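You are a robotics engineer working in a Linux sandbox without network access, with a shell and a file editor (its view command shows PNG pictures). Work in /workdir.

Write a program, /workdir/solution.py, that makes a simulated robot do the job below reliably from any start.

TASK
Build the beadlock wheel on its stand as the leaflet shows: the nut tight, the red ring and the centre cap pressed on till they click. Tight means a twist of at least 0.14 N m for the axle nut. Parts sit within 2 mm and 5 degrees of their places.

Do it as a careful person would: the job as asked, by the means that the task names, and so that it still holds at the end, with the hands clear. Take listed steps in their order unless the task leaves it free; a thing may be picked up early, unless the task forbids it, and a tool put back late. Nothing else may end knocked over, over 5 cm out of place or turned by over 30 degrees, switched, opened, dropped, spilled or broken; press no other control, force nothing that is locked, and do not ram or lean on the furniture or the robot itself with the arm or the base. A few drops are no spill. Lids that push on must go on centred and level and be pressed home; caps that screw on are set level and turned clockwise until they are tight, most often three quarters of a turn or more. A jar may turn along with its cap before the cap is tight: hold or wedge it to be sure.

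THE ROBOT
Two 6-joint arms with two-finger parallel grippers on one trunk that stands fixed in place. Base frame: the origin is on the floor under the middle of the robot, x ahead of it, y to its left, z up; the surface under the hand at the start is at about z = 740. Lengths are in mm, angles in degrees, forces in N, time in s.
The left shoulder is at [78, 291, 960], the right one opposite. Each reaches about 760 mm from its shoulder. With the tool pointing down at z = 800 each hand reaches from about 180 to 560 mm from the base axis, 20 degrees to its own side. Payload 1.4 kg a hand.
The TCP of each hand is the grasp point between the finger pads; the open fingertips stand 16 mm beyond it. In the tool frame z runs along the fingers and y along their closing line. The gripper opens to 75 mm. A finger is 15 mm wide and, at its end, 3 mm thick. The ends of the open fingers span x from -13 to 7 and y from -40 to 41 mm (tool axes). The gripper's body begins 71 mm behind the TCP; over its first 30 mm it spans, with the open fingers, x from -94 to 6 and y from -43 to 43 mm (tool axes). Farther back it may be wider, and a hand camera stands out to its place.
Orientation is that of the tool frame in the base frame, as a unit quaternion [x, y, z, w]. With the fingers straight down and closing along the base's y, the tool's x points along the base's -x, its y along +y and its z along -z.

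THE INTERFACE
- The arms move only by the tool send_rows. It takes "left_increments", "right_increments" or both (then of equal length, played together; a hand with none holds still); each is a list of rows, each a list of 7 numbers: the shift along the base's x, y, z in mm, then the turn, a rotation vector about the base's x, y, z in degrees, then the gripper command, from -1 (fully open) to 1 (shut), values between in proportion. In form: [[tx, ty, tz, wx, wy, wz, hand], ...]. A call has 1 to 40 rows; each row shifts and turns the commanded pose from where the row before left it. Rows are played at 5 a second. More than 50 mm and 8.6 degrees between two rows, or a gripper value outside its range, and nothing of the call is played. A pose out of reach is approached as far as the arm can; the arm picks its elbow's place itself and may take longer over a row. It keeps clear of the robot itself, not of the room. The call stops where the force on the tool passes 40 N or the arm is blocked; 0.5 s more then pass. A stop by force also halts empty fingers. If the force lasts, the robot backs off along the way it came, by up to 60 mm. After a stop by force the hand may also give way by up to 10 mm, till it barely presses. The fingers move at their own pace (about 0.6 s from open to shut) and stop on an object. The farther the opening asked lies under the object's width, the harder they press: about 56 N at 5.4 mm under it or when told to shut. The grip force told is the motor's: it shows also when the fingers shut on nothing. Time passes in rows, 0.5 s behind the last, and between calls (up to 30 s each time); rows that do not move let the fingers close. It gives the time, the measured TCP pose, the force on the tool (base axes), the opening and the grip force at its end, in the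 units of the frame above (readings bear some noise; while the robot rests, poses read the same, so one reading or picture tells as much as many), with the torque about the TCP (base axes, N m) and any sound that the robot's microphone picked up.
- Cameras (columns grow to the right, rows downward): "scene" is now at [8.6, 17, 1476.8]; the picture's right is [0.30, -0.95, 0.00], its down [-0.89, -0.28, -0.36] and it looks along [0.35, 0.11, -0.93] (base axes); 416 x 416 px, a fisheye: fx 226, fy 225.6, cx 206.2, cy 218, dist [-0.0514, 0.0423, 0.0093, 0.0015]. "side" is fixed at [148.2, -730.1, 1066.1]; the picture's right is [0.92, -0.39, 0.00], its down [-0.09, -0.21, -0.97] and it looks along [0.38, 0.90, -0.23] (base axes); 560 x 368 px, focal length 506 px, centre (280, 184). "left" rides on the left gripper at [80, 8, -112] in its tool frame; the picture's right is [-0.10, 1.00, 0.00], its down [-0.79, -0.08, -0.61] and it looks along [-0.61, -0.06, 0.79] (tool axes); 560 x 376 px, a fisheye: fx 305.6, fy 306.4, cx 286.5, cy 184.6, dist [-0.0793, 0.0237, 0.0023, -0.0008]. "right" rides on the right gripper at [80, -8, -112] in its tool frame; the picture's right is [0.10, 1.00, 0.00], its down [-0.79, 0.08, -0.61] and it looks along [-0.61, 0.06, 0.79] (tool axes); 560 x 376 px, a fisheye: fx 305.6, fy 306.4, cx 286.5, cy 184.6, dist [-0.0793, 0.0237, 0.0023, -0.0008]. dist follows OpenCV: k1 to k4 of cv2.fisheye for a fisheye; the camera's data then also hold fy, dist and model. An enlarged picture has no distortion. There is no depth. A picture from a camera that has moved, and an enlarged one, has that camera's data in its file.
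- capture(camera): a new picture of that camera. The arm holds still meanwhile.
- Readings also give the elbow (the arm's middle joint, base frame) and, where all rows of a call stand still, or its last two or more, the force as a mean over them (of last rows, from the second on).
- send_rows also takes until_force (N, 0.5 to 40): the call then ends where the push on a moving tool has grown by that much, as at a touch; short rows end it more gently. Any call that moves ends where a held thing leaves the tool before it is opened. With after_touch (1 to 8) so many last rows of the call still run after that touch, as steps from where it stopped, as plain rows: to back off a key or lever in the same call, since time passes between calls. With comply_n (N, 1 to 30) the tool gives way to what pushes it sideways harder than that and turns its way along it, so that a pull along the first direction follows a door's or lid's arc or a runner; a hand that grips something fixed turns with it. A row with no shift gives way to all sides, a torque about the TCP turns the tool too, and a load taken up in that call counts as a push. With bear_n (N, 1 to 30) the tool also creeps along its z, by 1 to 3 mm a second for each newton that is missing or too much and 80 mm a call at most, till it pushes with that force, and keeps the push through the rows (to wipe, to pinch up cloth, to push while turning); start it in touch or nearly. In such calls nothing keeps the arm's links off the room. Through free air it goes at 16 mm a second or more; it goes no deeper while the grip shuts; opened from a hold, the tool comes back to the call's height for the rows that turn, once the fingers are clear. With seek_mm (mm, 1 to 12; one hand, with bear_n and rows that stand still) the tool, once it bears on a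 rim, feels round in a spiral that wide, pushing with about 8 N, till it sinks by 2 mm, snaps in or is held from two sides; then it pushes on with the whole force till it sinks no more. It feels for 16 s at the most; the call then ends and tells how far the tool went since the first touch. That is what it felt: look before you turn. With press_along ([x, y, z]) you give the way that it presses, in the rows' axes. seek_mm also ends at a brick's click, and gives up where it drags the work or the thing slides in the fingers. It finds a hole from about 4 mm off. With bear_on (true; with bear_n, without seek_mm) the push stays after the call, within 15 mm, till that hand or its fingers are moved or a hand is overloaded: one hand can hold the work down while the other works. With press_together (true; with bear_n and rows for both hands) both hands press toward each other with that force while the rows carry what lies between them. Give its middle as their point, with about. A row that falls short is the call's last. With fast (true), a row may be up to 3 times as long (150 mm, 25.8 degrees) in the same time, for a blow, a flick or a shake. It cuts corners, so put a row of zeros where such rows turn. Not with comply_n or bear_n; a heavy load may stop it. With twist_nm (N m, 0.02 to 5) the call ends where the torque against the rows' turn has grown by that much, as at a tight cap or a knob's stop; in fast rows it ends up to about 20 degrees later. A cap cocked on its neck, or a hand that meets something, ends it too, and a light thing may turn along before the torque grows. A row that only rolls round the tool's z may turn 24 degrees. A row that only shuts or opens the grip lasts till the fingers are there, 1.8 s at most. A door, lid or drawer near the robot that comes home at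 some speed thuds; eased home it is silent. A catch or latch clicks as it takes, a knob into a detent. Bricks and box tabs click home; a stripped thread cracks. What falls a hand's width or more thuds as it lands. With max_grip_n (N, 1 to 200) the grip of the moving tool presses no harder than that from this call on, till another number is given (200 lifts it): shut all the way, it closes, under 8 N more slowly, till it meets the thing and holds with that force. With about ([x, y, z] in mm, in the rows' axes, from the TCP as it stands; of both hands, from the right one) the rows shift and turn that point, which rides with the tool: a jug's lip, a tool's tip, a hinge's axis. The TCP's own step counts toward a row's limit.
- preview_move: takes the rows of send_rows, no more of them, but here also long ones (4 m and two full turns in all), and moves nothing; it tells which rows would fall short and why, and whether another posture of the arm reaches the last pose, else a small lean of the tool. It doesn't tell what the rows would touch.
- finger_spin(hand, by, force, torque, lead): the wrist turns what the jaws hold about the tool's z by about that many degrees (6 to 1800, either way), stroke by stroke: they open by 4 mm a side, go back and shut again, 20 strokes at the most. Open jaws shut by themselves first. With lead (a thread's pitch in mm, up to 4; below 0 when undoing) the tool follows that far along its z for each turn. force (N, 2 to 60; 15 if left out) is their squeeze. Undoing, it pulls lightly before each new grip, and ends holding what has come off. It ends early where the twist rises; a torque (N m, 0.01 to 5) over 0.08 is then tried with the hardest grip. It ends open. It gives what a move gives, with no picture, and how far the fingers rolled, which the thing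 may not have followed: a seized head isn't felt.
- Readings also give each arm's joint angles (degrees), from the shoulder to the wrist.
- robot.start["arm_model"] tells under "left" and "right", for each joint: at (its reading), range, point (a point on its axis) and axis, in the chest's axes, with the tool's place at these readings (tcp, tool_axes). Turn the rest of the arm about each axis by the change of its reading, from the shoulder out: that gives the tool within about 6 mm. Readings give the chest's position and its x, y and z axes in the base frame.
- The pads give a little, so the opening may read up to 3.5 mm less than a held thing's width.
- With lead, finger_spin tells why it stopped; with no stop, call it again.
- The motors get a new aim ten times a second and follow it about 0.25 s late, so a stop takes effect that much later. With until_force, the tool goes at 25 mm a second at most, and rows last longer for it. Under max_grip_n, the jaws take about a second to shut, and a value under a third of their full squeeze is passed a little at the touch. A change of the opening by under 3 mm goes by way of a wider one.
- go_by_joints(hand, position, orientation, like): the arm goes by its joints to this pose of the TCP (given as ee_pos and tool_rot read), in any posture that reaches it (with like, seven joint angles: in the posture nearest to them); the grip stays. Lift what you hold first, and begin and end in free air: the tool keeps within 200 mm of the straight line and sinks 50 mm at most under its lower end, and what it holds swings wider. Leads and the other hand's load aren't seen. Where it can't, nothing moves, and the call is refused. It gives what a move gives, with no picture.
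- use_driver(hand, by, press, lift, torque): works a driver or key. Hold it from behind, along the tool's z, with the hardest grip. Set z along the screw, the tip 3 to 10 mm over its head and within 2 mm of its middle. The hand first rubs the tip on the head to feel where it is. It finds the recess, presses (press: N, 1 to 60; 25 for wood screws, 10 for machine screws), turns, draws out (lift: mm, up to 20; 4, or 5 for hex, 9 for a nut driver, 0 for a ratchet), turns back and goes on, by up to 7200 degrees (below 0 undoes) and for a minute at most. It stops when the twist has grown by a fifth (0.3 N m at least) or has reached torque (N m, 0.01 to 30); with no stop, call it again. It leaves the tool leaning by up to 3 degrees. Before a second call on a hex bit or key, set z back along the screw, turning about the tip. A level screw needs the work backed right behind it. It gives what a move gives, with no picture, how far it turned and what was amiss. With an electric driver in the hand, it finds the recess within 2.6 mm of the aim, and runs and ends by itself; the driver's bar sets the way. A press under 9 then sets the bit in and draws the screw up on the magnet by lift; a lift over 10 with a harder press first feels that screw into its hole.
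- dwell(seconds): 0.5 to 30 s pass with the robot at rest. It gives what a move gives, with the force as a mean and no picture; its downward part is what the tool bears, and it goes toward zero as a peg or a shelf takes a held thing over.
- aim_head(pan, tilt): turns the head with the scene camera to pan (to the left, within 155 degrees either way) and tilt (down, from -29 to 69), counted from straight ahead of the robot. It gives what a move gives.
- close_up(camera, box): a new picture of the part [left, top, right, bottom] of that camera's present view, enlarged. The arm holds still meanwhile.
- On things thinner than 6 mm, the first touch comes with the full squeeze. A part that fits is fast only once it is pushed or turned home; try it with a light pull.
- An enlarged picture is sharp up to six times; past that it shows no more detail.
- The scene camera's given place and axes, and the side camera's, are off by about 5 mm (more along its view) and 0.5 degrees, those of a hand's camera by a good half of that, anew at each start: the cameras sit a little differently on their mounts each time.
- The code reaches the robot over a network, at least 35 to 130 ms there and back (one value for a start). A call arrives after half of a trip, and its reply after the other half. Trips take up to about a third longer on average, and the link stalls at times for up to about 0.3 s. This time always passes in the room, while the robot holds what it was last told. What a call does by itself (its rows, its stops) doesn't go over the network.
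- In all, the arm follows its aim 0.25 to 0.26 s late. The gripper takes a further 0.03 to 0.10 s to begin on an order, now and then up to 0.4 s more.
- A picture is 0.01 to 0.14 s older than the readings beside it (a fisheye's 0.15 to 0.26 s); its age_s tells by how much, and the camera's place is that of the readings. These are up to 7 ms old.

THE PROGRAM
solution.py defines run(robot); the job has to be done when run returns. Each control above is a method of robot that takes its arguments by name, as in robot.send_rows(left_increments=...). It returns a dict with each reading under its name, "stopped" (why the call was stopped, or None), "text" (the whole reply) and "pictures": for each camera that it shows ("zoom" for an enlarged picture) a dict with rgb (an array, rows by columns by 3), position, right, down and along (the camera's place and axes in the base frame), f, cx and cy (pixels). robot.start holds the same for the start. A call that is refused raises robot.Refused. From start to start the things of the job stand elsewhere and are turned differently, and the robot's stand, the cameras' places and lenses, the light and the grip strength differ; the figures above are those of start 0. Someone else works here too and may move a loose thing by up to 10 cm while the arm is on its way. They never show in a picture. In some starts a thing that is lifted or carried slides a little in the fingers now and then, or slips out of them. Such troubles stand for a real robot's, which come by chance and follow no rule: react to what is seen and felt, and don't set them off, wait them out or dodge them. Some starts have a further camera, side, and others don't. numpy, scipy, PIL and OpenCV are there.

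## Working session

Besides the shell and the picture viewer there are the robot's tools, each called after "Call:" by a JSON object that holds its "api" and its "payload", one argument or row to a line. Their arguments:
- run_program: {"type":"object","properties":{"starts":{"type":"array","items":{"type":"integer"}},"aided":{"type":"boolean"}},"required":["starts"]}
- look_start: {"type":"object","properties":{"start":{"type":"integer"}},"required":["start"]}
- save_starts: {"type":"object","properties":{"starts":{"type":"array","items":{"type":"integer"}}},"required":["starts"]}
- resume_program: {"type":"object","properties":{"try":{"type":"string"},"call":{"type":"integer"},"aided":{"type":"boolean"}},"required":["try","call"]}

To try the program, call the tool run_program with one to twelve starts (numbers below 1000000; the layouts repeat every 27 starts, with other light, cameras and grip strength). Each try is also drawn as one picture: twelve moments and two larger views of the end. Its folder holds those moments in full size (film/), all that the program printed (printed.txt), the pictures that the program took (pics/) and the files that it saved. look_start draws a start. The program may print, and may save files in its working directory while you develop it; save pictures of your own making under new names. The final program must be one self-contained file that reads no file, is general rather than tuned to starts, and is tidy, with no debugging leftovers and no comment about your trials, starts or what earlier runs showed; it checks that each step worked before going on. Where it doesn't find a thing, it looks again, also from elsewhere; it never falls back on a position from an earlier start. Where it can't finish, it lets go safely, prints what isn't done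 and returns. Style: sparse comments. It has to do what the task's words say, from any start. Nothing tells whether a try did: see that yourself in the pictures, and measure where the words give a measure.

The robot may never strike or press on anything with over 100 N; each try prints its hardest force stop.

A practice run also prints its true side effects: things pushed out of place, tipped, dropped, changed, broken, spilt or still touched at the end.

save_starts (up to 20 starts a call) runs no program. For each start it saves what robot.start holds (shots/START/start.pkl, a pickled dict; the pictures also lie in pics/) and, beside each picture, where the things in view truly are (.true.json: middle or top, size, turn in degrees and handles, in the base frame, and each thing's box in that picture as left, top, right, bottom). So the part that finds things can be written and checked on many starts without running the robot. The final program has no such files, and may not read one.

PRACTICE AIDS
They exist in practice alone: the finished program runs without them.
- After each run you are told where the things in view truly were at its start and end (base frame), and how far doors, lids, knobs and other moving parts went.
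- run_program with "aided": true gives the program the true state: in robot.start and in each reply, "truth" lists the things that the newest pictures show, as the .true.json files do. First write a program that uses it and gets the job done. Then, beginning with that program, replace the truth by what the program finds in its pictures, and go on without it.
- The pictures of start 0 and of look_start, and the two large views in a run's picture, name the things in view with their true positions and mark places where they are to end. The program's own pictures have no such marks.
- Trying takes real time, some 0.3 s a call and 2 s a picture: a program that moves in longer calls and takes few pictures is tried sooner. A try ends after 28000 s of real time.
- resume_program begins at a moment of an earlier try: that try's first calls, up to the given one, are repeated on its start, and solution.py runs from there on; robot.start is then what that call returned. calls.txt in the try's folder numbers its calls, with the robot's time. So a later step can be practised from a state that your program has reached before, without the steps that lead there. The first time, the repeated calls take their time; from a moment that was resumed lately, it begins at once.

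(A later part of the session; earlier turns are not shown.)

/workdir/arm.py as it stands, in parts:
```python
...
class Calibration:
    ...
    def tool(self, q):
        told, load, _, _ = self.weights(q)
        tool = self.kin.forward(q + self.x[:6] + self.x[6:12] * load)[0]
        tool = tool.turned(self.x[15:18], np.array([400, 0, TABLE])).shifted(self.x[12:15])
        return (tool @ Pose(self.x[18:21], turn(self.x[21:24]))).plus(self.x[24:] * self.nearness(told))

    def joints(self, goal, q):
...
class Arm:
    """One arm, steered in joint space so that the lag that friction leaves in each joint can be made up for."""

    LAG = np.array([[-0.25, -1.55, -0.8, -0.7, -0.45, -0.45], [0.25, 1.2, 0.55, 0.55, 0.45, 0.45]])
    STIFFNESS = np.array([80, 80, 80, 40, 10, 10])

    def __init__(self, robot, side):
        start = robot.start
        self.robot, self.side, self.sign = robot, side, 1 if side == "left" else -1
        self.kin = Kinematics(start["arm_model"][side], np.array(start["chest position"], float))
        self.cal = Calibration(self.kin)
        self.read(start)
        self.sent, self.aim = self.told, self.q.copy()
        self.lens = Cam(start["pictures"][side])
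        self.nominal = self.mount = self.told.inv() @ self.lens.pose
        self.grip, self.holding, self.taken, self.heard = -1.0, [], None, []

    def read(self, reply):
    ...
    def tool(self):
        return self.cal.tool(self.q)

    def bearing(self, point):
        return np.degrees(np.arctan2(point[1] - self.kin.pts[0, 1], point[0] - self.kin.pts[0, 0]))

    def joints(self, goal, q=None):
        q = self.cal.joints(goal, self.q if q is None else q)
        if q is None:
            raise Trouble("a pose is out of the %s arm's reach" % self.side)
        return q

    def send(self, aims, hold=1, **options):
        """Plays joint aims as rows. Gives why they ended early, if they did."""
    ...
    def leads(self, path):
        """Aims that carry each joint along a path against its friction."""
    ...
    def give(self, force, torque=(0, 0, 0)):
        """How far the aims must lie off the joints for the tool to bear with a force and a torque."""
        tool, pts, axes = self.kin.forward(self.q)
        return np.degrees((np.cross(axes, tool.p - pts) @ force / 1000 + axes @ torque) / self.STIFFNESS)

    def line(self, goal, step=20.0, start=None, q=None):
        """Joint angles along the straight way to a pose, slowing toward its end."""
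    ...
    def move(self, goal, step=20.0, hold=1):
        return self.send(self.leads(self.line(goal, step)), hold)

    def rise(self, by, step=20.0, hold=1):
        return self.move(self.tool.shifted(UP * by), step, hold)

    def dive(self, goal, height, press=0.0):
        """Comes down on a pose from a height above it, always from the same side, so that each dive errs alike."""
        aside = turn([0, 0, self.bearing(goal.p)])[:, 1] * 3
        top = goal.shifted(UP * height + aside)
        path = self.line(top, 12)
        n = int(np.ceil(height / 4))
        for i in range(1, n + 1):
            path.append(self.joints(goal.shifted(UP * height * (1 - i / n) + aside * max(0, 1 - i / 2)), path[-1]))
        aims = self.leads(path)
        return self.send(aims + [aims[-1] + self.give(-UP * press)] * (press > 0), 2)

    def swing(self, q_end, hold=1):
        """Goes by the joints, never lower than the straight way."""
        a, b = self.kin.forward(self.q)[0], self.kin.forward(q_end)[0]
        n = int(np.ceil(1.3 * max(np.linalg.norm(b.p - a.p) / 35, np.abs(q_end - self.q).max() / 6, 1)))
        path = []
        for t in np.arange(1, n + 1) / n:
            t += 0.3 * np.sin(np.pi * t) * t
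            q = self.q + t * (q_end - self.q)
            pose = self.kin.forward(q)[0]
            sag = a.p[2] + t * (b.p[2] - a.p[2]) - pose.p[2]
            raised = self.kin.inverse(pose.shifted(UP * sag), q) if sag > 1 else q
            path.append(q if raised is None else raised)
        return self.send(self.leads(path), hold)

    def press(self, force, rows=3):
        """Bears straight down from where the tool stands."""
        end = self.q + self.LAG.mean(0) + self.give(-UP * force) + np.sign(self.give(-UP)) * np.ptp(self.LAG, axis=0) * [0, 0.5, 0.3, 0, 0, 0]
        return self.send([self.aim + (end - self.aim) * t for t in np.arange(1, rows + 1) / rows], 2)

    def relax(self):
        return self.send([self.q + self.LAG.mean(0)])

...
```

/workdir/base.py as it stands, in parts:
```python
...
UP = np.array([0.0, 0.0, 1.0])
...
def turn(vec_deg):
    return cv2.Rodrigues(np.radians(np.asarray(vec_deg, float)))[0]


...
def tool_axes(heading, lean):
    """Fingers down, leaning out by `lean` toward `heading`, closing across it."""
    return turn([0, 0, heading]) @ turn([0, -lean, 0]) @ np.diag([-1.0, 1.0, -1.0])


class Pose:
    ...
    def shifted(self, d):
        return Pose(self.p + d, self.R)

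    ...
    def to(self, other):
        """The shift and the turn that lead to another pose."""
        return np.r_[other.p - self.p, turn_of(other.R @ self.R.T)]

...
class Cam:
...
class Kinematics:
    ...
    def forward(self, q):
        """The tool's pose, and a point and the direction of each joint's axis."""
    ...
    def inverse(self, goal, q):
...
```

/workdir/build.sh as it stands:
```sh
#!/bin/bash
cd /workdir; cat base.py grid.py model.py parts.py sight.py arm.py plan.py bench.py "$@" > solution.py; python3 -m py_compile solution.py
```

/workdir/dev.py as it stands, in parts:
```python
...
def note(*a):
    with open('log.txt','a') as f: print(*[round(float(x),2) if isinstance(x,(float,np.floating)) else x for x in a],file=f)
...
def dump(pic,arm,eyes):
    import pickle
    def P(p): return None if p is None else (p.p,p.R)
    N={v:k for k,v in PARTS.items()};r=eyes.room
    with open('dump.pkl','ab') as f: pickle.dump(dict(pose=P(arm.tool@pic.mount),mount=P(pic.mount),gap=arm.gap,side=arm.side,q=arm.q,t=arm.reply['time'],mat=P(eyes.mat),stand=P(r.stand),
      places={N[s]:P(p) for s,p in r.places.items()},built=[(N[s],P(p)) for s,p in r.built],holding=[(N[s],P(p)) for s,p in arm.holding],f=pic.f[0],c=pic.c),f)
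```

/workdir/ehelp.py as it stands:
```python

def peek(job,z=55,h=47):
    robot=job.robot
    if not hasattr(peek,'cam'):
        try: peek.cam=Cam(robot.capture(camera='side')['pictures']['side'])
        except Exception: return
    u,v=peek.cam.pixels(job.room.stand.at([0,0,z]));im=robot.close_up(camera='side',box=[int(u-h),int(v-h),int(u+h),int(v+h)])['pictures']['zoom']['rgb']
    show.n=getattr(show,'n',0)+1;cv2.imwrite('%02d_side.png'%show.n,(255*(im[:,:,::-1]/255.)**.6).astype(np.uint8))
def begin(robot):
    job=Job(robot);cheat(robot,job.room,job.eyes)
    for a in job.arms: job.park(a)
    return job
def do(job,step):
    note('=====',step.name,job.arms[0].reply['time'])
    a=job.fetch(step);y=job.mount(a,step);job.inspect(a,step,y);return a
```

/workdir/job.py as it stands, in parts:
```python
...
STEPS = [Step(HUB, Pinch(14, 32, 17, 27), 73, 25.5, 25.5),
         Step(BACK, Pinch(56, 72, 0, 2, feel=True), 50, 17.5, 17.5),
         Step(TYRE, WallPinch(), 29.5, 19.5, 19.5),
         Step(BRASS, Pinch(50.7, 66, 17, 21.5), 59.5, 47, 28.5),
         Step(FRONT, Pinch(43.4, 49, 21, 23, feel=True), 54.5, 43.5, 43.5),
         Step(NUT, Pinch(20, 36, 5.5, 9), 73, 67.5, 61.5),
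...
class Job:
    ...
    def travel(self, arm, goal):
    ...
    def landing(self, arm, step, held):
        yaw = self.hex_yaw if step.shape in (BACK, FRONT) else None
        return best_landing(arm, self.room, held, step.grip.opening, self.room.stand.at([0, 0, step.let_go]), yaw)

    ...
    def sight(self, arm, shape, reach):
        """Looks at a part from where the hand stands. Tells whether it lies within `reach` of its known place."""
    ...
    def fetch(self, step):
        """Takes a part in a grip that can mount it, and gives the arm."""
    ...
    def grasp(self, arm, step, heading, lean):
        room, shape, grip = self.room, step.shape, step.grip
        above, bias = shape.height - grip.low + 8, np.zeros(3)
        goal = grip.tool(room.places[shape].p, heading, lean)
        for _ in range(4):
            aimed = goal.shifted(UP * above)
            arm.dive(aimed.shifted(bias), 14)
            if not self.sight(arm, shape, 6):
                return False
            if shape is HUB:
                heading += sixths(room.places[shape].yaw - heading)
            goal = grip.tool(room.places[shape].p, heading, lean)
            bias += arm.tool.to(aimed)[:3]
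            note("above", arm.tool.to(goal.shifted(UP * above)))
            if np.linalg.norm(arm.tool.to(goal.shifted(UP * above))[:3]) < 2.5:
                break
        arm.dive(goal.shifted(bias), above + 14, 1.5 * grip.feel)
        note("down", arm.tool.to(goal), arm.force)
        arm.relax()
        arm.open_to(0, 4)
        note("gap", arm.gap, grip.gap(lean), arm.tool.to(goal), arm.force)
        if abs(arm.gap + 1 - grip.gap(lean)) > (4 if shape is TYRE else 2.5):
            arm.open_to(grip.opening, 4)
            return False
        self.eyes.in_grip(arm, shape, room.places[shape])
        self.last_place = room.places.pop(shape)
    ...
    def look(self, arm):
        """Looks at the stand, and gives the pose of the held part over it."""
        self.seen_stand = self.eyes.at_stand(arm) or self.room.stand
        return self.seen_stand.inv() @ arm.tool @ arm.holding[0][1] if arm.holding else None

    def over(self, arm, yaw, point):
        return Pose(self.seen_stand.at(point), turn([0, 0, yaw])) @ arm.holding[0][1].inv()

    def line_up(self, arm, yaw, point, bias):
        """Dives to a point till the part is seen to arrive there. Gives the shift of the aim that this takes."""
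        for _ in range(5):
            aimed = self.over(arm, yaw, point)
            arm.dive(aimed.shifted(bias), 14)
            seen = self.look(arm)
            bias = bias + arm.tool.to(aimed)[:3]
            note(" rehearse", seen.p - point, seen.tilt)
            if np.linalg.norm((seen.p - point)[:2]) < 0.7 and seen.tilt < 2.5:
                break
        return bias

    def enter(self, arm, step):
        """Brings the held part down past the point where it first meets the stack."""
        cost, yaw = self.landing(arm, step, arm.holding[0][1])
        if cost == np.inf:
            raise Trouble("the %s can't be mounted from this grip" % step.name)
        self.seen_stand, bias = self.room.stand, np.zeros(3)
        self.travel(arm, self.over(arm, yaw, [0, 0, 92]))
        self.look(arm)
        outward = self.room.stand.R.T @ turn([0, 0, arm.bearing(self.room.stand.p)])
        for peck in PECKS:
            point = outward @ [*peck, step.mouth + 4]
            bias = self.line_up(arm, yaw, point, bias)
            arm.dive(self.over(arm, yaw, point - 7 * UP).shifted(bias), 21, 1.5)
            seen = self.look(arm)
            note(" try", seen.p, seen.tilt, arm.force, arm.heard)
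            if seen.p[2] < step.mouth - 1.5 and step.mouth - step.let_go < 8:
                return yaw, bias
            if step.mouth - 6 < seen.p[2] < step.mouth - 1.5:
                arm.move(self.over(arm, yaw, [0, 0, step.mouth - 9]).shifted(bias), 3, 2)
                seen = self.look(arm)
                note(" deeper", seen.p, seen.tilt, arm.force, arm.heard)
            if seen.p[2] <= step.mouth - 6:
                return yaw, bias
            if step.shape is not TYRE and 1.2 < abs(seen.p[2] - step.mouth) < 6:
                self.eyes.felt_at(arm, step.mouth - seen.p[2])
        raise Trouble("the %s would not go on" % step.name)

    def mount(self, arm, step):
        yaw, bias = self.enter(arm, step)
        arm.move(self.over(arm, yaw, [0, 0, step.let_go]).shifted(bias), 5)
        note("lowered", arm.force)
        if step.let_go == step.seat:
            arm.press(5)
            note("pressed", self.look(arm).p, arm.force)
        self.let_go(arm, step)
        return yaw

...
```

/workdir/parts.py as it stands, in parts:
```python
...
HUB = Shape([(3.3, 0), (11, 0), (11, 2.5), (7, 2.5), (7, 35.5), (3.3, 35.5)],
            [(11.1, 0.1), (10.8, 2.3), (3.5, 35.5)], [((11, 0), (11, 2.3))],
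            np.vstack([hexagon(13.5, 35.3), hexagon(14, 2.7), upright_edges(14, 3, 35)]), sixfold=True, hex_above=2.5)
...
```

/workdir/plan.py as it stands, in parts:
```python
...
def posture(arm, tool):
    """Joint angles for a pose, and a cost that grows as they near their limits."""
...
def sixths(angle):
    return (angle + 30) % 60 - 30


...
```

```bash
cd /workdir && cp arm.py arm_old.txt && cp job.py job_old.txt && python3 - <<'E'
s=open('arm.py').read()
old=s[s.index('    def dive('):s.index('    def swing(')]
new='''    def dive(self, goal, height, short=0.0, press=0.0):
        """Comes down toward a pose with each joint running one way only, so that its lag can be learnt."""
        heights = np.r_[np.linspace(height, short, int(np.ceil((height - short) / 4)) + 1), min(short, 5), 0]
        fall = [self.joints(goal.shifted(UP * height))]
        for z in heights[1:]:
            fall.append(self.joints(goal.shifted(UP * z), fall[-1]))
        last = fall[-1] - self.joints(goal.shifted(UP * 6), fall[-1])
        self.rising = np.where(np.abs(last) > 0.04, last > 0, self.rising)
        way, which = 2 * self.rising - 1, (self.rising.astype(int), np.arange(6))
        fall = (np.minimum.accumulate((fall * way)[::-1])[::-1] * way)[:-2]
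        run_up = way * np.maximum(self.RUN_UP - way * (fall[2] - fall[0]), 0)
        fall[:2] -= np.outer([1, 0.5], run_up)
        aims = self.leads(self.line(self.cal.tool(fall[0]), 12)) + list(fall[1:] + self.lag[which])
        why = self.send(aims + [aims[-1] + self.give(-UP * press)] * (press > 0), 2)
        if short and not why:
            note("    lag", self.aim - self.q - self.lag[which], way)
            self.lag[which] = np.clip(self.aim - self.q, self.LAG[which] - 1, self.LAG[which] + 1)
        return why

    def wiggle(self, force, size=1.0, roll=0.0, rounds=2):
        """Bears down while the wrist circles, so that a part finds its way in."""
        middle = self.bearing_aim(force)
        phases = np.arange(6 * rounds) * np.pi / 3
        swings = [[0, 0, 0, (0.65 + 0.5 * s) * np.cos(a), (0.45 + 1.2 * s) * np.sin(a), roll * np.sin(a * 1.5)]
                  for a, s in zip(phases, np.linspace(0.4, 1, len(phases)) * size)]
        return self.send([middle, *(middle + swings), middle], 2)

'''
s=s.replace(old,new)
old=s[s.index('    def press('):s.index('    def relax(')]
new='''    def bearing_aim(self, force):
        return self.q + self.LAG.mean(0) + self.give(-UP * force) + np.sign(self.give(-UP)) * np.ptp(self.LAG, axis=0) * [0, 0.5, 0.3, 0, 0, 0]

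    def press(self, force, rows=3):
        """Bears straight down from where the tool stands."""
        end = self.bearing_aim(force)
        return self.send([self.aim + (end - self.aim) * t for t in np.arange(1, rows + 1) / rows], 2)

'''
s=s.replace(old,new)
s=s.replace("    STIFFNESS =","    RUN_UP = np.array([0.45, 0.8, 0.9, 0.9, 0.9, 1.0])\n    STIFFNESS =")
s=s.replace("        self.lens = Cam(","        self.lag, self.rising = self.LAG.copy(), np.ones(6, bool)\n        self.lens = Cam(")
open('arm.py','w').write(s)

s=open('job.py').read()
old=s[s.index("        above, bias = shape.height"):s.index('        note("down"')]
new='''        above = shape.height - grip.low + 8
        goal = grip.tool(room.places[shape].p, heading, lean)
        for _ in range(4):
            if arm.dive(goal, above + 14, above) or not self.sight(arm, shape, 6):
                return False
            if shape is HUB:
                heading += sixths(room.places[shape].yaw - heading)
            goal = grip.tool(room.places[shape].p, heading, lean)
            note("above", arm.tool.to(goal.shifted(UP * above)))
            if np.linalg.norm(arm.tool.to(goal.shifted(UP * above))[:3]) < 2.5:
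                break
        arm.dive(goal, above + 14, press=1.5 * grip.feel)
'''
s=s.replace(old,new)
old=s[s.index("    def line_up("):s.index('    def enter(')]
new='''    def line_up(self, arm, yaw, point):
        """Rehearses the dive to a point, stopping short of it, till the part is seen to come down true."""
        for _ in range(4):
            arm.dive(self.over(arm, yaw, point), 21, 7)
            seen = self.look(arm)
            note(" rehearse", seen.p - point - 7 * UP, seen.tilt)
            if np.linalg.norm((seen.p - point)[:2]) < 0.8 and seen.tilt < 2.5:
                break

'''
s=s.replace(old,new)
s=s.replace("self.seen_stand, bias = self.room.stand, np.zeros(3)","self.seen_stand = self.room.stand")
s=s.replace('''[*peck, step.mouth + 4]
            bias = self.line_up(arm, yaw, point, bias)
            arm.dive(self.over(arm, yaw, point - 7 * UP).shifted(bias), 21, 1.5)''','''[*peck, step.mouth - 3]
            self.line_up(arm, yaw, point)
            arm.dive(self.over(arm, yaw, point), 21, press=1.5)''')
s=s.replace("return yaw, bias","return yaw").replace(".shifted(bias)","").replace("yaw, bias = self.enter","yaw = self.enter")
open('job.py','w').write(s)
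E
cat > e12.py <<'E'

def resync(a):
    r=a.robot.go_by_joints(hand=a.side,position=[float(v) for v in a.told.p],orientation=[float(v) for v in Rot.from_matrix(a.told.R).as_quat()])
    a.sent=a.told;a.read(r);a.aim=a.kin.inverse(a.sent,a.q);note('resync',a.told.to(a.sent),r['text'][:150])
def run(robot):
    job=begin(robot);step=STEPS[0];a=job.fetch(step)
    yaw=job.landing(a,step,a.holding[0][1])[1];job.seen_stand=job.room.stand
    job.travel(a,job.over(a,yaw,[0,0,92]));job.look(a)
    out=job.room.stand.R.T@turn([0,0,a.bearing(job.room.stand.p)])
    for i in range(6):
        a.dive(job.over(a,yaw,[0,0,70]),21,7);s=job.look(a);note('reh',out.T@s.p,s.tilt)
    for mode in ('wiggle','seek'):
      for off in ((2.4,0),(-2.4,0),(0,2.4),(0,-2.4),(1,0),(-1,0),(0,0))[:7 if mode=='wiggle' else 4]:
        p=out@[*off,70];job.line_up(a,yaw,p);a.dive(job.over(a,yaw,p),21);s=job.look(a);note(mode,off,'dive',out.T@s.p,s.tilt,a.force)
        if mode=='wiggle':
            for size in (1,2):
                if s.p[2]>69.5: a.wiggle(3,size);s=job.look(a);note('   wig',size,out.T@s.p,s.tilt,a.force)
            a.rise(14,5)
        else:
            t0=a.reply['time']
            r=robot.send_rows(**{a.side+'_increments':[[0,0,0,0,0,0,a.grip]]*2},bear_n=4,seek_mm=4,press_along=[0,0,-1]);a.read(r)
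            s=job.look(a);note('   seek',out.T@s.p,s.tilt,a.force,r['time']-t0,r['stopped'],[k for k in r if 'left' not in k and 'right' not in k],r['text'][:420])
            a.sent,a.aim=a.told,a.q.copy();a.move(job.over(a,yaw,[0,0,92]),5,2);note('   up',a.aim-a.q);resync(a);job.look(a)
E
./build.sh devdata.py dev.py job.py ehelp.py e12.py
```

```text
(no output)
```

Call:
{"api": "run_program", "payload": {
  "starts": [1]
}}

```text
start 1: the program crashed; ended at 295 s after 160 calls; force stops 0; side effects: bw hub is still touched; picture: runs/023_start1/film.png
truly, at the start (base frame, mm): hexagon hub middle [377.0, 61.0, 758.0], turned 158.0 degrees; back rim half middle [472.0, 163.0, 748.0], turned 15.0 degrees; brass weight ring middle [236.0, 9.0, 753.0], turned -152.0 degrees; crawler tyre middle [591.0, 41.0, 762.0], turned 92.0 degrees; front rim half middle [301.0, -135.0, 753.0], turned 154.0 degrees; axle nut middle [494.0, -115.0, 748.0], turned -76.0 degrees; beadlock ring middle [356.0, -229.0, 743.0], turned -13.0 degrees; centre cap middle [255.0, -78.0, 745.0], turned 25.0 degrees; door lever middle [467.0, 483.0, 1021.0], turned to -0.0 degrees (shut 0.0, open 40.0); door middle [263.0, 687.0, 999.0], turned to 0.0 degrees (shut 0.0, open 100.0); wheel leaflet middle [566.0, -316.0, 873.0], turned -128.0 degrees; wheel stand middle [410.0, -35.0, 776.0], turned -135.0 degrees; printed bumper middle [131.0, -251.0, 749.0], turned -51.0 degrees
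truly, at the end (base frame, mm): hexagon hub middle [411.0, -36.0, 830.0], turned 139.0 degrees; back rim half middle [472.0, 163.0, 748.0], turned 15.0 degrees; brass weight ring middle [236.0, 9.0, 753.0], turned -152.0 degrees; crawler tyre middle [591.0, 41.0, 762.0], turned 92.0 degrees; front rim half middle [301.0, -135.0, 753.0], turned 154.0 degrees; axle nut middle [494.0, -115.0, 748.0], turned -76.0 degrees; beadlock ring middle [356.0, -229.0, 743.0], turned -13.0 degrees; centre cap middle [255.0, -78.0, 745.0], turned 25.0 degrees; wheel stand middle [410.0, -35.0, 776.0], turned -135.0 degrees; printed bumper middle [131.0, -251.0, 749.0], turned -51.0 degrees; brown mailer left lid wing middle [92.0, -490.0, 741.0], turned to 0.0 degrees (shut 90.0, open 0.0); wheel leaflet middle [566.0, -316.0, 873.0], turned -128.0 degrees; brown mailer lid middle [22.0, -560.0, 741.0], turned to -0.0 degrees (shut 90.0, open 0.0); brown mailer back wall middle [-33.0, -504.0, 741.0], turned to -0.0 degrees (shut 90.0, open 0.0); brown mailer tuck flap middle [75.0, -613.0, 741.0], turned to -0.0 degrees (shut 90.0, open 0.0); brown mailer middle [-91.0, -447.0, 741.0], turned -135.0 degrees
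truly, parts that move: door lever turns from 0 (shut) to 40 (open) degrees: -0 at the start, -0 to -0 on the way, -0 at the end; door turns from 0 (shut) to 100 (open) degrees: 0 at the start, 0 to 0 on the way, 0 at the end; brown mailer lid turns from 90 (shut) to 0 (open) degrees: -0 at the start, -0 to -0 on the way, -0 at the end; brown mailer back wall turns from 90 (shut) to 0 (open) degrees: -0 at the start, -0 to -0 on the way, -0 at the end; brown mailer tuck flap turns from 90 (shut) to 0 (open) degrees: -0 at the start, -0 to -0 on the way, -0 at the end; brown mailer front wall turns from 90 (shut) to 0 (open) degrees: 0 at the start, 0 to 0 on the way, 0 at the end; brown mailer left lid wing turns from 90 (shut) to 0 (open) degrees: 0 at the start, 0 to 0 on the way, 0 at the end
Traceback (most recent call last):
  File "solution.py", line 1545, in run
    p=out@[*off,70];job.line_up(a,yaw,p);a.dive(job.over(a,yaw,p),21);s=job.look(a);note(mode,off,'dive',out.T@s.p,s.tilt,a.force)
                    ~~~~~~~~~~~^^^^^^^^^
  File "solution.py", line 1455, in line_up
    arm.dive(self.over(arm, yaw, point), 21, 7)
    ~~~~~~~~^^^^^^^^^^^^^^^^^^^^^^^^^^^^^^^^^^^
  File "solution.py", line 789, in dive
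    fall = [self.joints(goal.shifted(UP * height))]
            ~~~~~~~~~~~^^^^^^^^^^^^^^^^^^^^^^^^^^^
  File "solution.py", line 730, in joints
    raise Trouble("a pose is out of the %s arm's reach" % self.side)
<run_path>.Trouble: a pose is out of the left arm's reach
```

```bash
cd /workdir && grep -v "fix\|   stand\|   hand\|still\|since" runs/023_start1/log.txt | cut -c1-160
```

```text
plan 2.27 left [np.float64(-22.000000000000007), 10]
fingers [-2.01  1.48  2.44] 0.94
anchor [ 5.84  2.14 -0.87  1.85  2.2   0.14] [ 0.66 -7.12  0.  ] -44.9 0.7
   locate [376.39  61.58 740.  ] 158.37 0.53 True
plan 1.41 left [np.float64(-21.63039380305584), 10]
    lag [-0.08  0.14 -0.06  0.39  0.15  0.16] [ 1  1  1 -1  1  1]
   locate [377.13  60.96 740.  ] 158.16 0.4 True
above [-1.24 -1.24 -2.53  0.98  0.35  0.12]
    lag [ 0.34 -0.14  0.17 -0.14  0.16 -0.06] [ 1  1  1 -1  1  1]
   locate [376.63  61.27 740.  ] 158.34 0.56 True
above [-2.66 -1.19  1.93 -0.5  -0.12 -0.56]
    lag [-0.09 -0.06  0.26 -0.27 -0.16  0.03] [ 1  1  1 -1  1  1]
   locate [376.7   61.39 740.  ] 158.48 0.55 True
above [-0.11  0.03 -0.86  0.01  0.07  0.25]
down [ 1.19  0.01  0.22 -0.07 -0.06  0.07] [-0.3 -0.1  2.8]
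gap 13.4 14 [ 0.6  -0.11 -0.2   0.06 -0.06  0.  ] [ 0.4 -0.4 -0.9]
   grip [ 0.02 -0.03  0.   -0.4  -0.23 -0.01] 0.61
    lag [-0.06 -0.2   0.17 -0.1  -0.25 -0.14] [ 1  1  1 -1  1  1]
reh [ 0.15  0.39 77.01] 0.21
    lag [-0.05  0.44 -0.45  0.12  0.2  -0.03] [ 1  1  1 -1  1  1]
reh [-0.36 -1.21 78.42] 0.42
    lag [-0.14 -0.1  -0.05 -0.21 -0.11  0.17] [ 1  1  1 -1  1  1]
reh [-1.62 -0.79 73.78] 0.37
    lag [-0.16  0.16 -0.06  0.62 -0.02 -0.05] [ 1  1  1 -1  1  1]
reh [ 2.99 -1.61 77.91] 0.17
    lag [ 0.   -0.01 -0.7   0.43  0.22  0.18] [ 1  1  1 -1  1  1]
reh [-1.28 -2.49 73.95] 0.28
    lag [-0.03  0.29  0.27 -0.42 -0.21 -0.01] [ 1  1  1 -1  1  1]
reh [-0.06  1.38 80.83] 0.26
    lag [ 0.11 -0.3   0.31 -0.21  0.1  -0.2 ] [ 1  1  1 -1  1  1]
 rehearse [-0.56  0.98 -1.28] 0.42
    lag [ 0.05 -0.54  0.15 -0.33 -0.11 -0.09] [ 1  1  1 -1  1  1]
 rehearse [-2.21  1.23 -4.54] 0.8
    lag [ 0.02  0.17  0.16  0.24 -0.02  0.15] [ 1  1  1 -1  1  1]
 rehearse [2.24 0.56 2.77] 0.58
    lag [ 0.05  0.21 -1.05  0.06  0.32 -0.06] [ 1  1  1 -1  1  1]
 rehearse [-4.18 -1.17 -3.46] 0.76
wiggle (2.4, 0) dive [ 6.51 -0.05 77.43] 1.25 [ 0.  -0.2  1.9]
   wig 1 [ 4.94 -0.06 73.33] 0.85 [-3.5  3.2  3.3]
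   wig 2 [ 4.83 -0.11 73.41] 0.84 [-1.2  2.1  5.7]
    lag [-0.15 -0.15  1.65 -0.35 -0.26 -0.1 ] [ 1  1  1 -1  1  1]
 rehearse [6.04 0.19 5.03] 1.06
    lag [-0.02  0.18 -1.11  0.32  0.14 -0.04] [ 1  1  1 -1  1  1]
 rehearse [-3.61 -1.4  -3.16] 0.74
    lag [-0.05  0.29  0.36 -0.04  0.01 -0.01] [ 1  1  1 -1  1  1]
 rehearse [ 2.31 -1.04  3.96] 0.9
    lag [-0.1  -0.57  0.51 -0.22 -0.26  0.15] [ 1  1  1 -1  1  1]
 rehearse [-0.14  0.22 -2.5 ] 0.58
wiggle (-2.4, 0) dive [-4.79 -1.6  73.83] 0.56 [ 3.7 -3.7  7.2]
   wig 1 [-4.51 -1.59 73.81] 0.44 [-3.9  2.9  3.2]
   wig 2 [-4.57 -1.58 73.69] 0.68 [-2.6  1.9  4.5]
    lag [-0.06  0.77 -1.4   0.58  0.01  0.09] [ 1  1  1 -1  1  1]
 rehearse [-2.59 -1.56 -0.2 ] 0.14
    lag [ 0.01 -0.23  0.06 -0.1   0.25  0.11] [ 1  1  1 -1  1  1]
 rehearse [-0.8  -0.91 -1.93] 0.46
    lag [ 0.05  0.64 -0.88  0.77 -0.02 -0.06] [ 1  1  1 -1  1  1]
 rehearse [1.05 0.27 2.18] 0.47
    lag [ 0.13 -0.26  0.22 -0.36  0.21  0.11] [ 1  1  1 -1  1  1]
 rehearse [-1.41  0.75 -1.83] 0.47
wiggle (0, 2.4) dive [-2.51  3.79 73.63] 0.14 [1.2 0.8 5.4]
   wig 1 [-2.61  3.76 73.63] 0.19 [ 0.3 -1.2  6.1]
   wig 2 [-2.33  3.58 73.43] 0.33 [ 1.2 -2.1  6.5]
    lag [ 0.47 -0.01 -0.26  0.18  0.06 -0.13] [ 1  1  1 -1  1  1]
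 rehearse [-0.83  4.33 -1.54] 0.27
    lag [-0.13 -0.05  0.26 -0.13 -0.18  0.01] [ 1  1  1 -1  1  1]
 rehearse [ 0.75 -0.64  0.43] 0.44
    lag [-0.11  0.24 -0.49  0.27  0.28  0.04] [ 1  1  1 -1  1  1]
 rehearse [-0.69 -2.09 -0.16] 0.19
    lag [-0.23  0.24 -0.49  0.09 -0.3  -0.21] [ 1  1  1 -1  1  1]
 rehearse [-1.83 -0.77  0.14] 0.49
wiggle (0, -2.4) dive [-3.77 -3.66 73.77] 0.77 [ 2.1 -2.1  6.4]
   wig 1 [-3.58 -3.65 73.59] 0.59 [ 0.6 -1.7  6.1]
   wig 2 [-3.57 -3.67 73.59] 0.54 [ 0.1 -0.7  6.6]
    lag [-0.08 -0.46  0.21 -0.85  0.04 -0.14] [ 1  1  1 -1  1  1]
 rehearse [-4.33 -2.41 -3.54] 1.23
    lag [-0.08 -0.08 -0.46  0.3   0.02  0.24] [ 1  1  1 -1  1  1]
 rehearse [-1.35 -0.95 -1.93] 0.22
    lag [-0.02  0.8  -1.    0.91 -0.03 -0.12] [ 1  1  1 -1  1  1]
 rehearse [ 1.37 -0.15  1.93] 0.76
    lag [ 0.04 -0.3   0.   -0.4  -0.02  0.41] [ 1  1  1 -1  1  1]
 rehearse [-2.33  0.62 -2.34] 0.75
wiggle (1, 0) dive [ 0.29 -0.64 71.99] 0.47 [ 0.2 -0.7  1.9]
   wig 1 [-0.69 -0.22 63.23] 0.75 [-0.7  0.5  1.3]
    lag [-0.01  0.44 -0.4   0.18 -0.2  -0.49] [ 1  1  1 -1  1  1]
 rehearse [0.31 0.68 1.03] 2.11
wiggle (-1, 0) dive [-4.26 -0.14 73.78] 0.26 [ 2.3 -2.4  6.7]
   wig 1 [-3.83 -0.24 73.78] 0.78 [0.5 0.5 6.3]
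   wig 2 [-3.99 -0.27 73.74] 1.05 [ 0.8 -0.8  5.6]
    lag [ 0.26  1.95 -0.58  0.23  0.45  0.36] [ 1 -1  1 -1  1  1]
 rehearse [ 2.49 -0.48 11.8 ] 1.78
    lag [-0.06  1.04 -0.85 -0.01 -0.3  -0.19] [ 1 -1  1 -1  1  1]
 rehearse [-1.61  1.68  4.89] 0.44
    lag [ 0.13  1.03 -1.65  0.61 -0.02 -0.03] [ 1 -1  1 -1  1  1]
 rehearse [-1.97  1.21  0.65] 0.13
    lag [ 0.15  0.75 -1.28  0.42 -0.08  0.15] [ 1 -1  1 -1  1  1]
 rehearse [-3.05  1.7   1.21] 0.48
wiggle (0, 0) dive [-3.85  0.66 74.47] 0.53 [ 5.6 -6.5  2.5]
   wig 1 [-3.54  0.63 74.12] 0.15 [-1.2  0.3  5.4]
   wig 2 [-3.62  0.58 74.21] 0.39 [ 1.8 -2.7  6.8]
    lag [-0.08  1.05  0.87 -1.    0.08 -0.16] [ 1 -1  1 -1  1  1]
 rehearse [ 0.96 -1.04 11.35] 0.94
    lag [-0.02  0.4  -2.11  1.29  0.09 -0.11] [ 1 -1  1 -1  1  1]
 rehearse [-3.01 -0.83 -6.28] 0.68
    lag [-0.07  0.77 -2.12  0.13  0.18  0.28] [ 1 -1  1 -1  1  1]
 rehearse [-6.72 -1.28 -2.79] 1.09
    lag [-0.03  0.53 -1.79  0.31 -0.27 -0.13] [ 1 -1  1 -1  1  1]
 rehearse [-4.94  0.58 -2.87] 0.57
seek (2.4, 0) dive [-2.98 -0.71 74.28] 0.61 [ 6.  -5.4  1.9]
   seek [ 7.89 -0.59 74.07] 2.36 [ 3.3 -3.3  7.8] 5.6 None ['stopped', 'text', 'time', 'chest position', 'chest axes', 'head pan, tilt', 'pictures'] time: 284.2
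left_ee_pos: [410.5, -50.5, 853.2]
left_tool_rot: [0.351, 0.933, -0.027, 0.069]
left_contact_force: [3.3, -3.3, 7.8]
left_mean force: [3.24, -2.87, 4.12]
left_torque: [0.06, 0.13, -0.06]
left_finger_gap: 13.2
left_gripper_force: 57.0
left_joint angles: [44.8, 61.3, 0.0, 40.1, 70.2, 90.4, 3.6]
left_elbow: [237.3, 121.8, 1087.6]
right_ee_pos: [210.7, -341.2, 992.3]
right_tool_rot: [0.124, 0.992, -0.004, 0.0
   up [-0.11  1.36 -5.21  3.37 -0.11 -0.2 ]
resync [-0.8   0.5  -0.9   0.15  0.07  0.  ] time: 288.2
left_ee_pos: [403.7, -43.7, 854.4]
left_tool_rot: [0.351, 0.936, -0.014, 0.04]
left_contact_force: [5.5, -4.9, 2.4]
left_torque: [-0.01, 0
    lag [-0.05 -1.49  2.28 -2.19  0.02  0.05] [ 1 -1  1 -1  1  1]
 rehearse [-4.41 -1.14 -2.42] 1.78
    lag [-0.    0.29 -1.    0.95 -0.06  0.1 ] [ 1 -1  1 -1  1  1]
 rehearse [ 2.03  0.33 -2.41] 3.13
```

```bash
cd /workdir && cat > e13.py <<'E'

def run(robot):
    import pickle
    A=[Arm(robot,'left'),Arm(robot,'right')];rng=np.random.default_rng(0);out=[]
    a=A[0];A[1].swing(A[1].joints(Pose([215,-340,990],tool_axes(-14,0))))
    prof={'even':[14,10.5,7,3.5,0],'ease':[14,10,6.5,3.5,1.6,.5,0],'slow':[14,10,7,5,3.5,2.4,1.5,.9,.4,0],'creep':[14,10,7,5,4,3,2.5,2,1.6,1.2,.9,.6,.4,.2,0]}
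    for name,p,lean in (('far',[410,-35,850],10),('far25',[410,-35,850],25),('mid',[430,150,850],10)):
        G=Pose(p,tool_axes(a.bearing(p),lean));a.swing(posture(a,G.shifted(UP*30))[0])
        for k,hs in prof.items():
            res=[]
            for i in range(8):
                goal=G.shifted(rng.normal(0,1,3));fall=np.array([a.joints(goal.shifted(UP*h)) for h in hs])
                way=np.where(fall[-1]-fall[0]>-.04,1,-1);lag=a.LAG[(way>0).astype(int),np.arange(6)]
                run_up=way*np.maximum(a.RUN_UP-way*(fall[-1]-fall[0]),0);w=np.array(hs)/14
                fall=fall-np.outer(w if i%2 else w*0+np.r_[1,.5,np.zeros(len(w)-2)],run_up)
                a.send(a.leads(a.line(a.cal.tool(fall[0]),12))+list(fall[1:]+lag),2)
                res.append(np.r_[a.q-fall[-1],goal.to(a.tool)[:3]@turn([0,0,a.bearing(p)])])
            res=np.array(res);note(name,k,a.q.round(),way,'\n   mean',res.mean(0),'\n   sd  ',res.std(0,ddof=1),'\n   odd-even',res[1::2].mean(0)-res[::2].mean(0));out.append((name,k,res))
        for d in (.1,.1,.1,.1,.2,.2,.2,.4,.4):
            q=a.q;a.send([a.aim+d*way],2);note('nudge',d,(a.q-q)*way)
        q=a.q;a.send([],15);note('wait',(a.q-q)*way)
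    pickle.dump(out,open('rep.pkl','wb'))
E
./build.sh devdata.py dev.py e13.py
```

```text
(no output)
```

Call:
{"api": "run_program", "payload": {
  "starts": [1]
}}

```text
start 1: the program ran to its end; ended at 356 s after 130 calls; force stops 0; side effects: none; picture: runs/024_start1/film.png
truly, at the start (base frame, mm): hexagon hub middle [377.0, 61.0, 758.0], turned 158.0 degrees; back rim half middle [472.0, 163.0, 748.0], turned 15.0 degrees; brass weight ring middle [236.0, 9.0, 753.0], turned -152.0 degrees; crawler tyre middle [591.0, 41.0, 762.0], turned 92.0 degrees; front rim half middle [301.0, -135.0, 753.0], turned 154.0 degrees; axle nut middle [494.0, -115.0, 748.0], turned -76.0 degrees; beadlock ring middle [356.0, -229.0, 743.0], turned -13.0 degrees; centre cap middle [255.0, -78.0, 745.0], turned 25.0 degrees; door lever middle [467.0, 483.0, 1021.0], turned to -0.0 degrees (shut 0.0, open 40.0); door middle [263.0, 687.0, 999.0], turned to 0.0 degrees (shut 0.0, open 100.0); wheel leaflet middle [566.0, -316.0, 873.0], turned -128.0 degrees; wheel stand middle [410.0, -35.0, 776.0], turned -135.0 degrees; printed bumper middle [131.0, -251.0, 749.0], turned -51.0 degrees
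truly, at the end (base frame, mm): hexagon hub middle [377.0, 61.0, 758.0], turned 158.0 degrees; back rim half middle [472.0, 163.0, 748.0], turned 15.0 degrees; brass weight ring middle [236.0, 9.0, 753.0], turned -152.0 degrees; crawler tyre middle [591.0, 41.0, 762.0], turned 92.0 degrees; front rim half middle [301.0, -135.0, 753.0], turned 154.0 degrees; axle nut middle [494.0, -115.0, 748.0], turned -76.0 degrees; beadlock ring middle [356.0, -229.0, 743.0], turned -13.0 degrees; centre cap middle [255.0, -78.0, 745.0], turned 25.0 degrees; wheel stand middle [410.0, -35.0, 776.0], turned -135.0 degrees; printed bumper middle [131.0, -251.0, 749.0], turned -51.0 degrees; brown mailer left lid wing middle [92.0, -490.0, 741.0], turned to 0.0 degrees (shut 90.0, open 0.0); brown mailer lid middle [22.0, -560.0, 741.0], turned to -0.0 degrees (shut 90.0, open 0.0); brown mailer back wall middle [-33.0, -504.0, 741.0], turned to -0.0 degrees (shut 90.0, open 0.0); door lever middle [467.0, 483.0, 1021.0], turned to -0.0 degrees (shut 0.0, open 40.0); wheel leaflet middle [566.0, -316.0, 873.0], turned -128.0 degrees; brown mailer tuck flap middle [75.0, -613.0, 741.0], turned to -0.0 degrees (shut 90.0, open 0.0)
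truly, parts that move: door lever turns from 0 (shut) to 40 (open) degrees: -0 at the start, -0 to -0 on the way, -0 at the end; door turns from 0 (shut) to 100 (open) degrees: 0 at the start, 0 to 0 on the way, 0 at the end; brown mailer lid turns from 90 (shut) to 0 (open) degrees: -0 at the start, -0 to -0 on the way, -0 at the end; brown mailer back wall turns from 90 (shut) to 0 (open) degrees: -0 at the start, -0 to -0 on the way, -0 at the end; brown mailer tuck flap turns from 90 (shut) to 0 (open) degrees: -0 at the start, -0 to -0 on the way, -0 at the end; brown mailer front wall turns from 90 (shut) to 0 (open) degrees: 0 at the start, 0 to 0 on the way, 0 at the end; brown mailer left lid wing turns from 90 (shut) to 0 (open) degrees: 0 at the start, 0 to 0 on the way, 0 at the end
```

```bash
cd /workdir && cat runs/024_start1/log.txt
```

```text
far even [44. 54. 53. 62. 90. -0.] [ 1  1  1 -1  1  1] 
   mean [-0.11 -0.17 -0.04 -0.12 -0.12 -0.19  1.04  0.71  1.55] 
   sd   [0.12 0.28 0.36 0.23 0.15 0.11 0.54 0.9  1.33] 
   odd-even [-0.05 -0.25  0.42 -0.26  0.12  0.02 -0.38  0.72  0.15]
far ease [44. 54. 53. 62. 90. -0.] [ 1  1  1 -1  1  1] 
   mean [-0.03 -0.03 -0.06 -0.27 -0.14 -0.23  1.5   0.02  0.55] 
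   sd   [0.07 0.18 0.43 0.31 0.11 0.07 0.49 0.59 0.89] 
   odd-even [-0.01 -0.03  0.03 -0.07 -0.08 -0.07  0.21 -0.12  0.11]
far slow [44. 54. 54. 61. 90. -0.] [ 1  1  1 -1  1  1] 
   mean [-0.05  0.23 -0.27 -0.16 -0.15 -0.32  1.45  0.25 -0.73] 
   sd   [0.1  0.17 0.21 0.15 0.13 0.09 0.44 0.74 1.55] 
   odd-even [-0.09  0.12  0.1  -0.11 -0.08 -0.13 -0.21  0.63 -1.44]
far creep [44. 54. 53. 62. 90. -0.] [ 1  1  1 -1  1  1] 
   mean [-0.03  0.4  -0.47 -0.08 -0.22 -0.45  1.74 -0.03 -1.21] 
   sd   [0.1  0.26 0.3  0.32 0.1  0.09 1.32 0.69 2.38] 
   odd-even [-0.1  -0.05  0.35 -0.48 -0.04 -0.15  0.53  0.87 -1.13]
nudge 0.1 [ 0.04  0.02  0.29  0.22 -0.02 -0.03]
nudge 0.1 [ 0.04  0.89  0.02 -0.02  0.31  0.12]
nudge 0.1 [ 0.01  0.01 -0.01  0.01 -0.    0.  ]
nudge 0.1 [ 0.02  0.04 -0.03 -0.02  0.01  0.12]
nudge 0.2 [ 0.31  0.06 -0.06 -0.    0.67  0.46]
nudge 0.2 [0.14 0.03 0.69 0.72 0.02 0.14]
nudge 0.2 [0.2  0.08 0.08 0.03 0.22 0.37]
nudge 0.4 [0.41 0.44 0.44 0.41 0.31 0.19]
nudge 0.4 [0.39 0.72 0.29 0.32 0.3  0.68]
wait [ 0.02  0.03  0.01  0.   -0.02  0.01]
far25 even [44. 39. 83. 33. 89. -0.] [ 1  1  1 -1  1  1] 
   mean [-0.05  0.39 -0.76  0.2  -0.29 -0.34  2.61 -0.13  0.61] 
   sd   [0.05 0.16 0.21 0.17 0.13 0.09 0.63 0.71 1.2 ] 
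   odd-even [ 0.01 -0.02 -0.01  0.04 -0.02  0.12 -0.08 -0.26  0.15]
far25 ease [44. 39. 83. 33. 90. -0.] [ 1  1  1 -1  1  1] 
   mean [-0.03  0.4  -0.67 -0.04 -0.16 -0.32  3.11  0.06  0.36] 
   sd   [0.09 0.11 0.24 0.23 0.14 0.13 0.46 0.73 0.79] 
   odd-even [-0.06  0.08 -0.21  0.13 -0.19 -0.18  0.47  0.08  0.34]
far25 slow [44. 39. 83. 33. 90. -0.] [ 1  1  1 -1  1  1] 
   mean [-0.14  0.55 -0.89  0.25 -0.32 -0.37  2.82  0.52 -0.05] 
   sd   [0.03 0.12 0.28 0.32 0.14 0.14 0.8  0.31 0.85] 
   odd-even [-0.02  0.05  0.03 -0.02  0.13  0.06 -0.21  0.48 -0.61]
far25 creep [44. 40. 83. 32. 90. -0.] [ 1  1  1 -1  1  1] 
   mean [-0.25  0.76 -0.99  0.13 -0.32 -0.39  3.41  1.46 -1.15] 
   sd   [0.11 0.13 0.18 0.23 0.15 0.07 0.74 0.64 1.13] 
   odd-even [-0.05  0.02  0.21 -0.41 -0.03 -0.05  0.44  0.42 -0.87]
nudge 0.1 [ 0.02  0.01  0.05  0.16  0.01 -0.04]
nudge 0.1 [0.02 0.02 0.37 0.24 0.09 0.  ]
nudge 0.1 [ 0.02  0.09 -0.04  0.01  0.33  0.02]
nudge 0.1 [0.02 0.02 0.01 0.   0.   0.08]
nudge 0.2 [ 0.2   0.35  0.07  0.21 -0.02  0.39]
nudge 0.2 [0.25 0.12 0.27 0.17 0.39 0.22]
nudge 0.2 [0.16 0.2  0.11 0.39 0.11 0.11]
nudge 0.4 [0.52 0.27 0.55 0.32 0.67 0.41]
nudge 0.4 [0.25 0.75 0.12 0.09 0.13 0.37]
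wait [ 0.03  0.06  0.01 -0.03 -0.02  0.01]
mid even [22. 35. 89. 47. 90. -0.] [ 1  1  1 -1  1  1] 
   mean [-0.09  1.1  -1.65  0.33 -0.24 -0.46  6.    0.28 -0.53] 
   sd   [0.08 0.17 0.21 0.25 0.09 0.14 0.33 0.54 0.53] 
   odd-even [-0.09  0.02 -0.01 -0.03  0.03  0.02  0.11  0.72 -0.12]
mid ease [22. 34. 89. 46. 90. -0.] [ 1  1  1 -1  1  1] 
   mean [-0.18  1.16 -1.76  0.3  -0.29 -0.56  6.63  0.88 -0.52] 
   sd   [0.17 0.09 0.19 0.22 0.08 0.15 0.35 1.19 0.45] 
   odd-even [ 0.06 -0.05  0.01 -0.03  0.04  0.01  0.18 -0.27  0.29]
mid slow [22. 34. 89. 46. 90. -0.] [ 1  1  1 -1  1  1] 
   mean [-0.27  1.4  -1.86  0.38 -0.29 -0.49  6.37  1.48 -1.72] 
   sd   [0.15 0.15 0.21 0.22 0.09 0.07 0.46 0.98 0.71] 
   odd-even [-0.08  0.06 -0.03  0.1   0.   -0.04 -0.34  0.59 -0.27]
mid creep [22. 35. 89. 46. 89. -1.] [ 1  1  1 -1  1  1] 
   mean [-0.32  1.44 -1.96  0.29 -0.4  -0.66  7.26  1.59 -1.57] 
   sd   [0.12 0.12 0.19 0.09 0.11 0.1  0.64 0.82 0.47] 
   odd-even [-0.11  0.03  0.04  0.01 -0.04 -0.04 -0.32  0.66 -0.36]
nudge 0.1 [0.09 0.29 0.02 0.09 0.29 0.09]
nudge 0.1 [0.03 0.   0.28 0.31 0.03 0.07]
nudge 0.1 [ 0.01  0.08 -0.   -0.    0.21  0.1 ]
nudge 0.1 [-0.    0.13  0.14  0.3   0.02  0.18]
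nudge 0.2 [0.32 0.14 0.47 0.33 0.3  0.44]
nudge 0.2 [0.28 0.06 0.28 0.3  0.2  0.08]
nudge 0.2 [0.28 0.19 0.11 0.28 0.3  0.39]
nudge 0.4 [0.26 0.68 0.17 0.03 0.26 0.33]
nudge 0.4 [0.35 0.3  0.71 0.49 0.41 0.3 ]
wait [ 0.02  0.04  0.01 -0.01 -0.    0.08]
```

```bash
cd /workdir && cat > e13.py <<'E'

def run(robot):
    A=[Arm(robot,'left'),Arm(robot,'right')];rng=np.random.default_rng(0)
    a=A[0];A[1].swing(A[1].joints(Pose([215,-340,990],tool_axes(-14,0))))
    def P(p,lean): return Pose(p,tool_axes(a.bearing(p),lean))
    mid,far,near,edge=P([430,150,850],10),P([410,-35,850],10),P([330,200,850],10),P([410,-35,850],5)
    def measure(name,G):
        a.swing(posture(a,G.shifted(UP*30))[0]);res=[]
        for i in range(4):
            goal=G.shifted(rng.normal(0,1,3));a.dive(goal,14);res.append(goal.to(a.tool))
        note(name,a.q.round(),np.mean(res,0),np.std(res,0)[:3],'model',a.kin.forward(np.array(a.reply['left_joint angles'])[[0,1,3,4,5,6]])[0].to(a.told)[:3])
    measure('mid',mid);measure('far',far);measure('mid',mid);measure('near',near);measure('mid',mid)
    for i in range(3):
        a.swing(posture(a,near.shifted([0,150,60]))[0]);a.swing(posture(a,far.shifted(UP*30))[0])
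    measure('mid after swings',mid)
    for i in range(5): a.send([a.kin.inverse(a.sent.shifted([.04*(k+1),0,0]),a.aim) for k in range(39)],1)
    measure('mid after tiny',mid)
    measure('edge',edge);measure('mid after edge',mid)
    G=a.told.shifted(UP*20);r=robot.go_by_joints(hand='left',position=G.p.tolist(),orientation=Rot.from_matrix(G.R).as_quat().tolist());a.read(r);a.sent=G;a.aim=a.kin.inverse(G,a.q)
    note(G.to(a.told),r['text'][:60],r['text'][-200:])
    measure('mid after sync',mid);measure('far',far);measure('near',near)
E
./build.sh devdata.py dev.py e13.py
```

```text
(no output)
```

Call:
{"api": "run_program", "payload": {
  "starts": [1]
}}

```text
start 1: the program ran to its end; ended at 210 s after 73 calls; force stops 0; side effects: none; picture: runs/025_start1/film.png
truly, at the start (base frame, mm): hexagon hub middle [377.0, 61.0, 758.0], turned 158.0 degrees; back rim half middle [472.0, 163.0, 748.0], turned 15.0 degrees; brass weight ring middle [236.0, 9.0, 753.0], turned -152.0 degrees; crawler tyre middle [591.0, 41.0, 762.0], turned 92.0 degrees; front rim half middle [301.0, -135.0, 753.0], turned 154.0 degrees; axle nut middle [494.0, -115.0, 748.0], turned -76.0 degrees; beadlock ring middle [356.0, -229.0, 743.0], turned -13.0 degrees; centre cap middle [255.0, -78.0, 745.0], turned 25.0 degrees; door lever middle [467.0, 483.0, 1021.0], turned to -0.0 degrees (shut 0.0, open 40.0); door middle [263.0, 687.0, 999.0], turned to 0.0 degrees (shut 0.0, open 100.0); wheel leaflet middle [566.0, -316.0, 873.0], turned -128.0 degrees; wheel stand middle [410.0, -35.0, 776.0], turned -135.0 degrees; printed bumper middle [131.0, -251.0, 749.0], turned -51.0 degrees
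truly, at the end (base frame, mm): hexagon hub middle [377.0, 61.0, 758.0], turned 158.0 degrees; back rim half middle [472.0, 163.0, 748.0], turned 15.0 degrees; brass weight ring middle [236.0, 9.0, 753.0], turned -152.0 degrees; crawler tyre middle [591.0, 41.0, 762.0], turned 92.0 degrees; front rim half middle [301.0, -135.0, 753.0], turned 154.0 degrees; axle nut middle [494.0, -115.0, 748.0], turned -76.0 degrees; beadlock ring middle [356.0, -229.0, 743.0], turned -13.0 degrees; centre cap middle [255.0, -78.0, 745.0], turned 25.0 degrees; wheel stand middle [410.0, -35.0, 776.0], turned -135.0 degrees; printed bumper middle [131.0, -251.0, 749.0], turned -51.0 degrees; brown mailer left lid wing middle [92.0, -490.0, 741.0], turned to 0.0 degrees (shut 90.0, open 0.0); door lever middle [467.0, 483.0, 1021.0], turned to -0.0 degrees (shut 0.0, open 40.0); brown mailer lid middle [22.0, -560.0, 741.0], turned to -0.0 degrees (shut 90.0, open 0.0); brown mailer back wall middle [-33.0, -504.0, 741.0], turned to -0.0 degrees (shut 90.0, open 0.0); wheel leaflet middle [566.0, -316.0, 873.0], turned -128.0 degrees; brown mailer tuck flap middle [75.0, -613.0, 741.0], turned to -0.0 degrees (shut 90.0, open 0.0)
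truly, parts that move: door lever turns from 0 (shut) to 40 (open) degrees: -0 at the start, -0 to -0 on the way, -0 at the end; door turns from 0 (shut) to 100 (open) degrees: 0 at the start, 0 to 0 on the way, -0 at the end; brown mailer lid turns from 90 (shut) to 0 (open) degrees: -0 at the start, -0 to -0 on the way, -0 at the end; brown mailer back wall turns from 90 (shut) to 0 (open) degrees: -0 at the start, -0 to -0 on the way, -0 at the end; brown mailer tuck flap turns from 90 (shut) to 0 (open) degrees: -0 at the start, -0 to -0 on the way, -0 at the end; brown mailer front wall turns from 90 (shut) to 0 (open) degrees: 0 at the start, 0 to 0 on the way, 0 at the end; brown mailer left lid wing turns from 90 (shut) to 0 (open) degrees: 0 at the start, 0 to 0 on the way, 0 at the end
```

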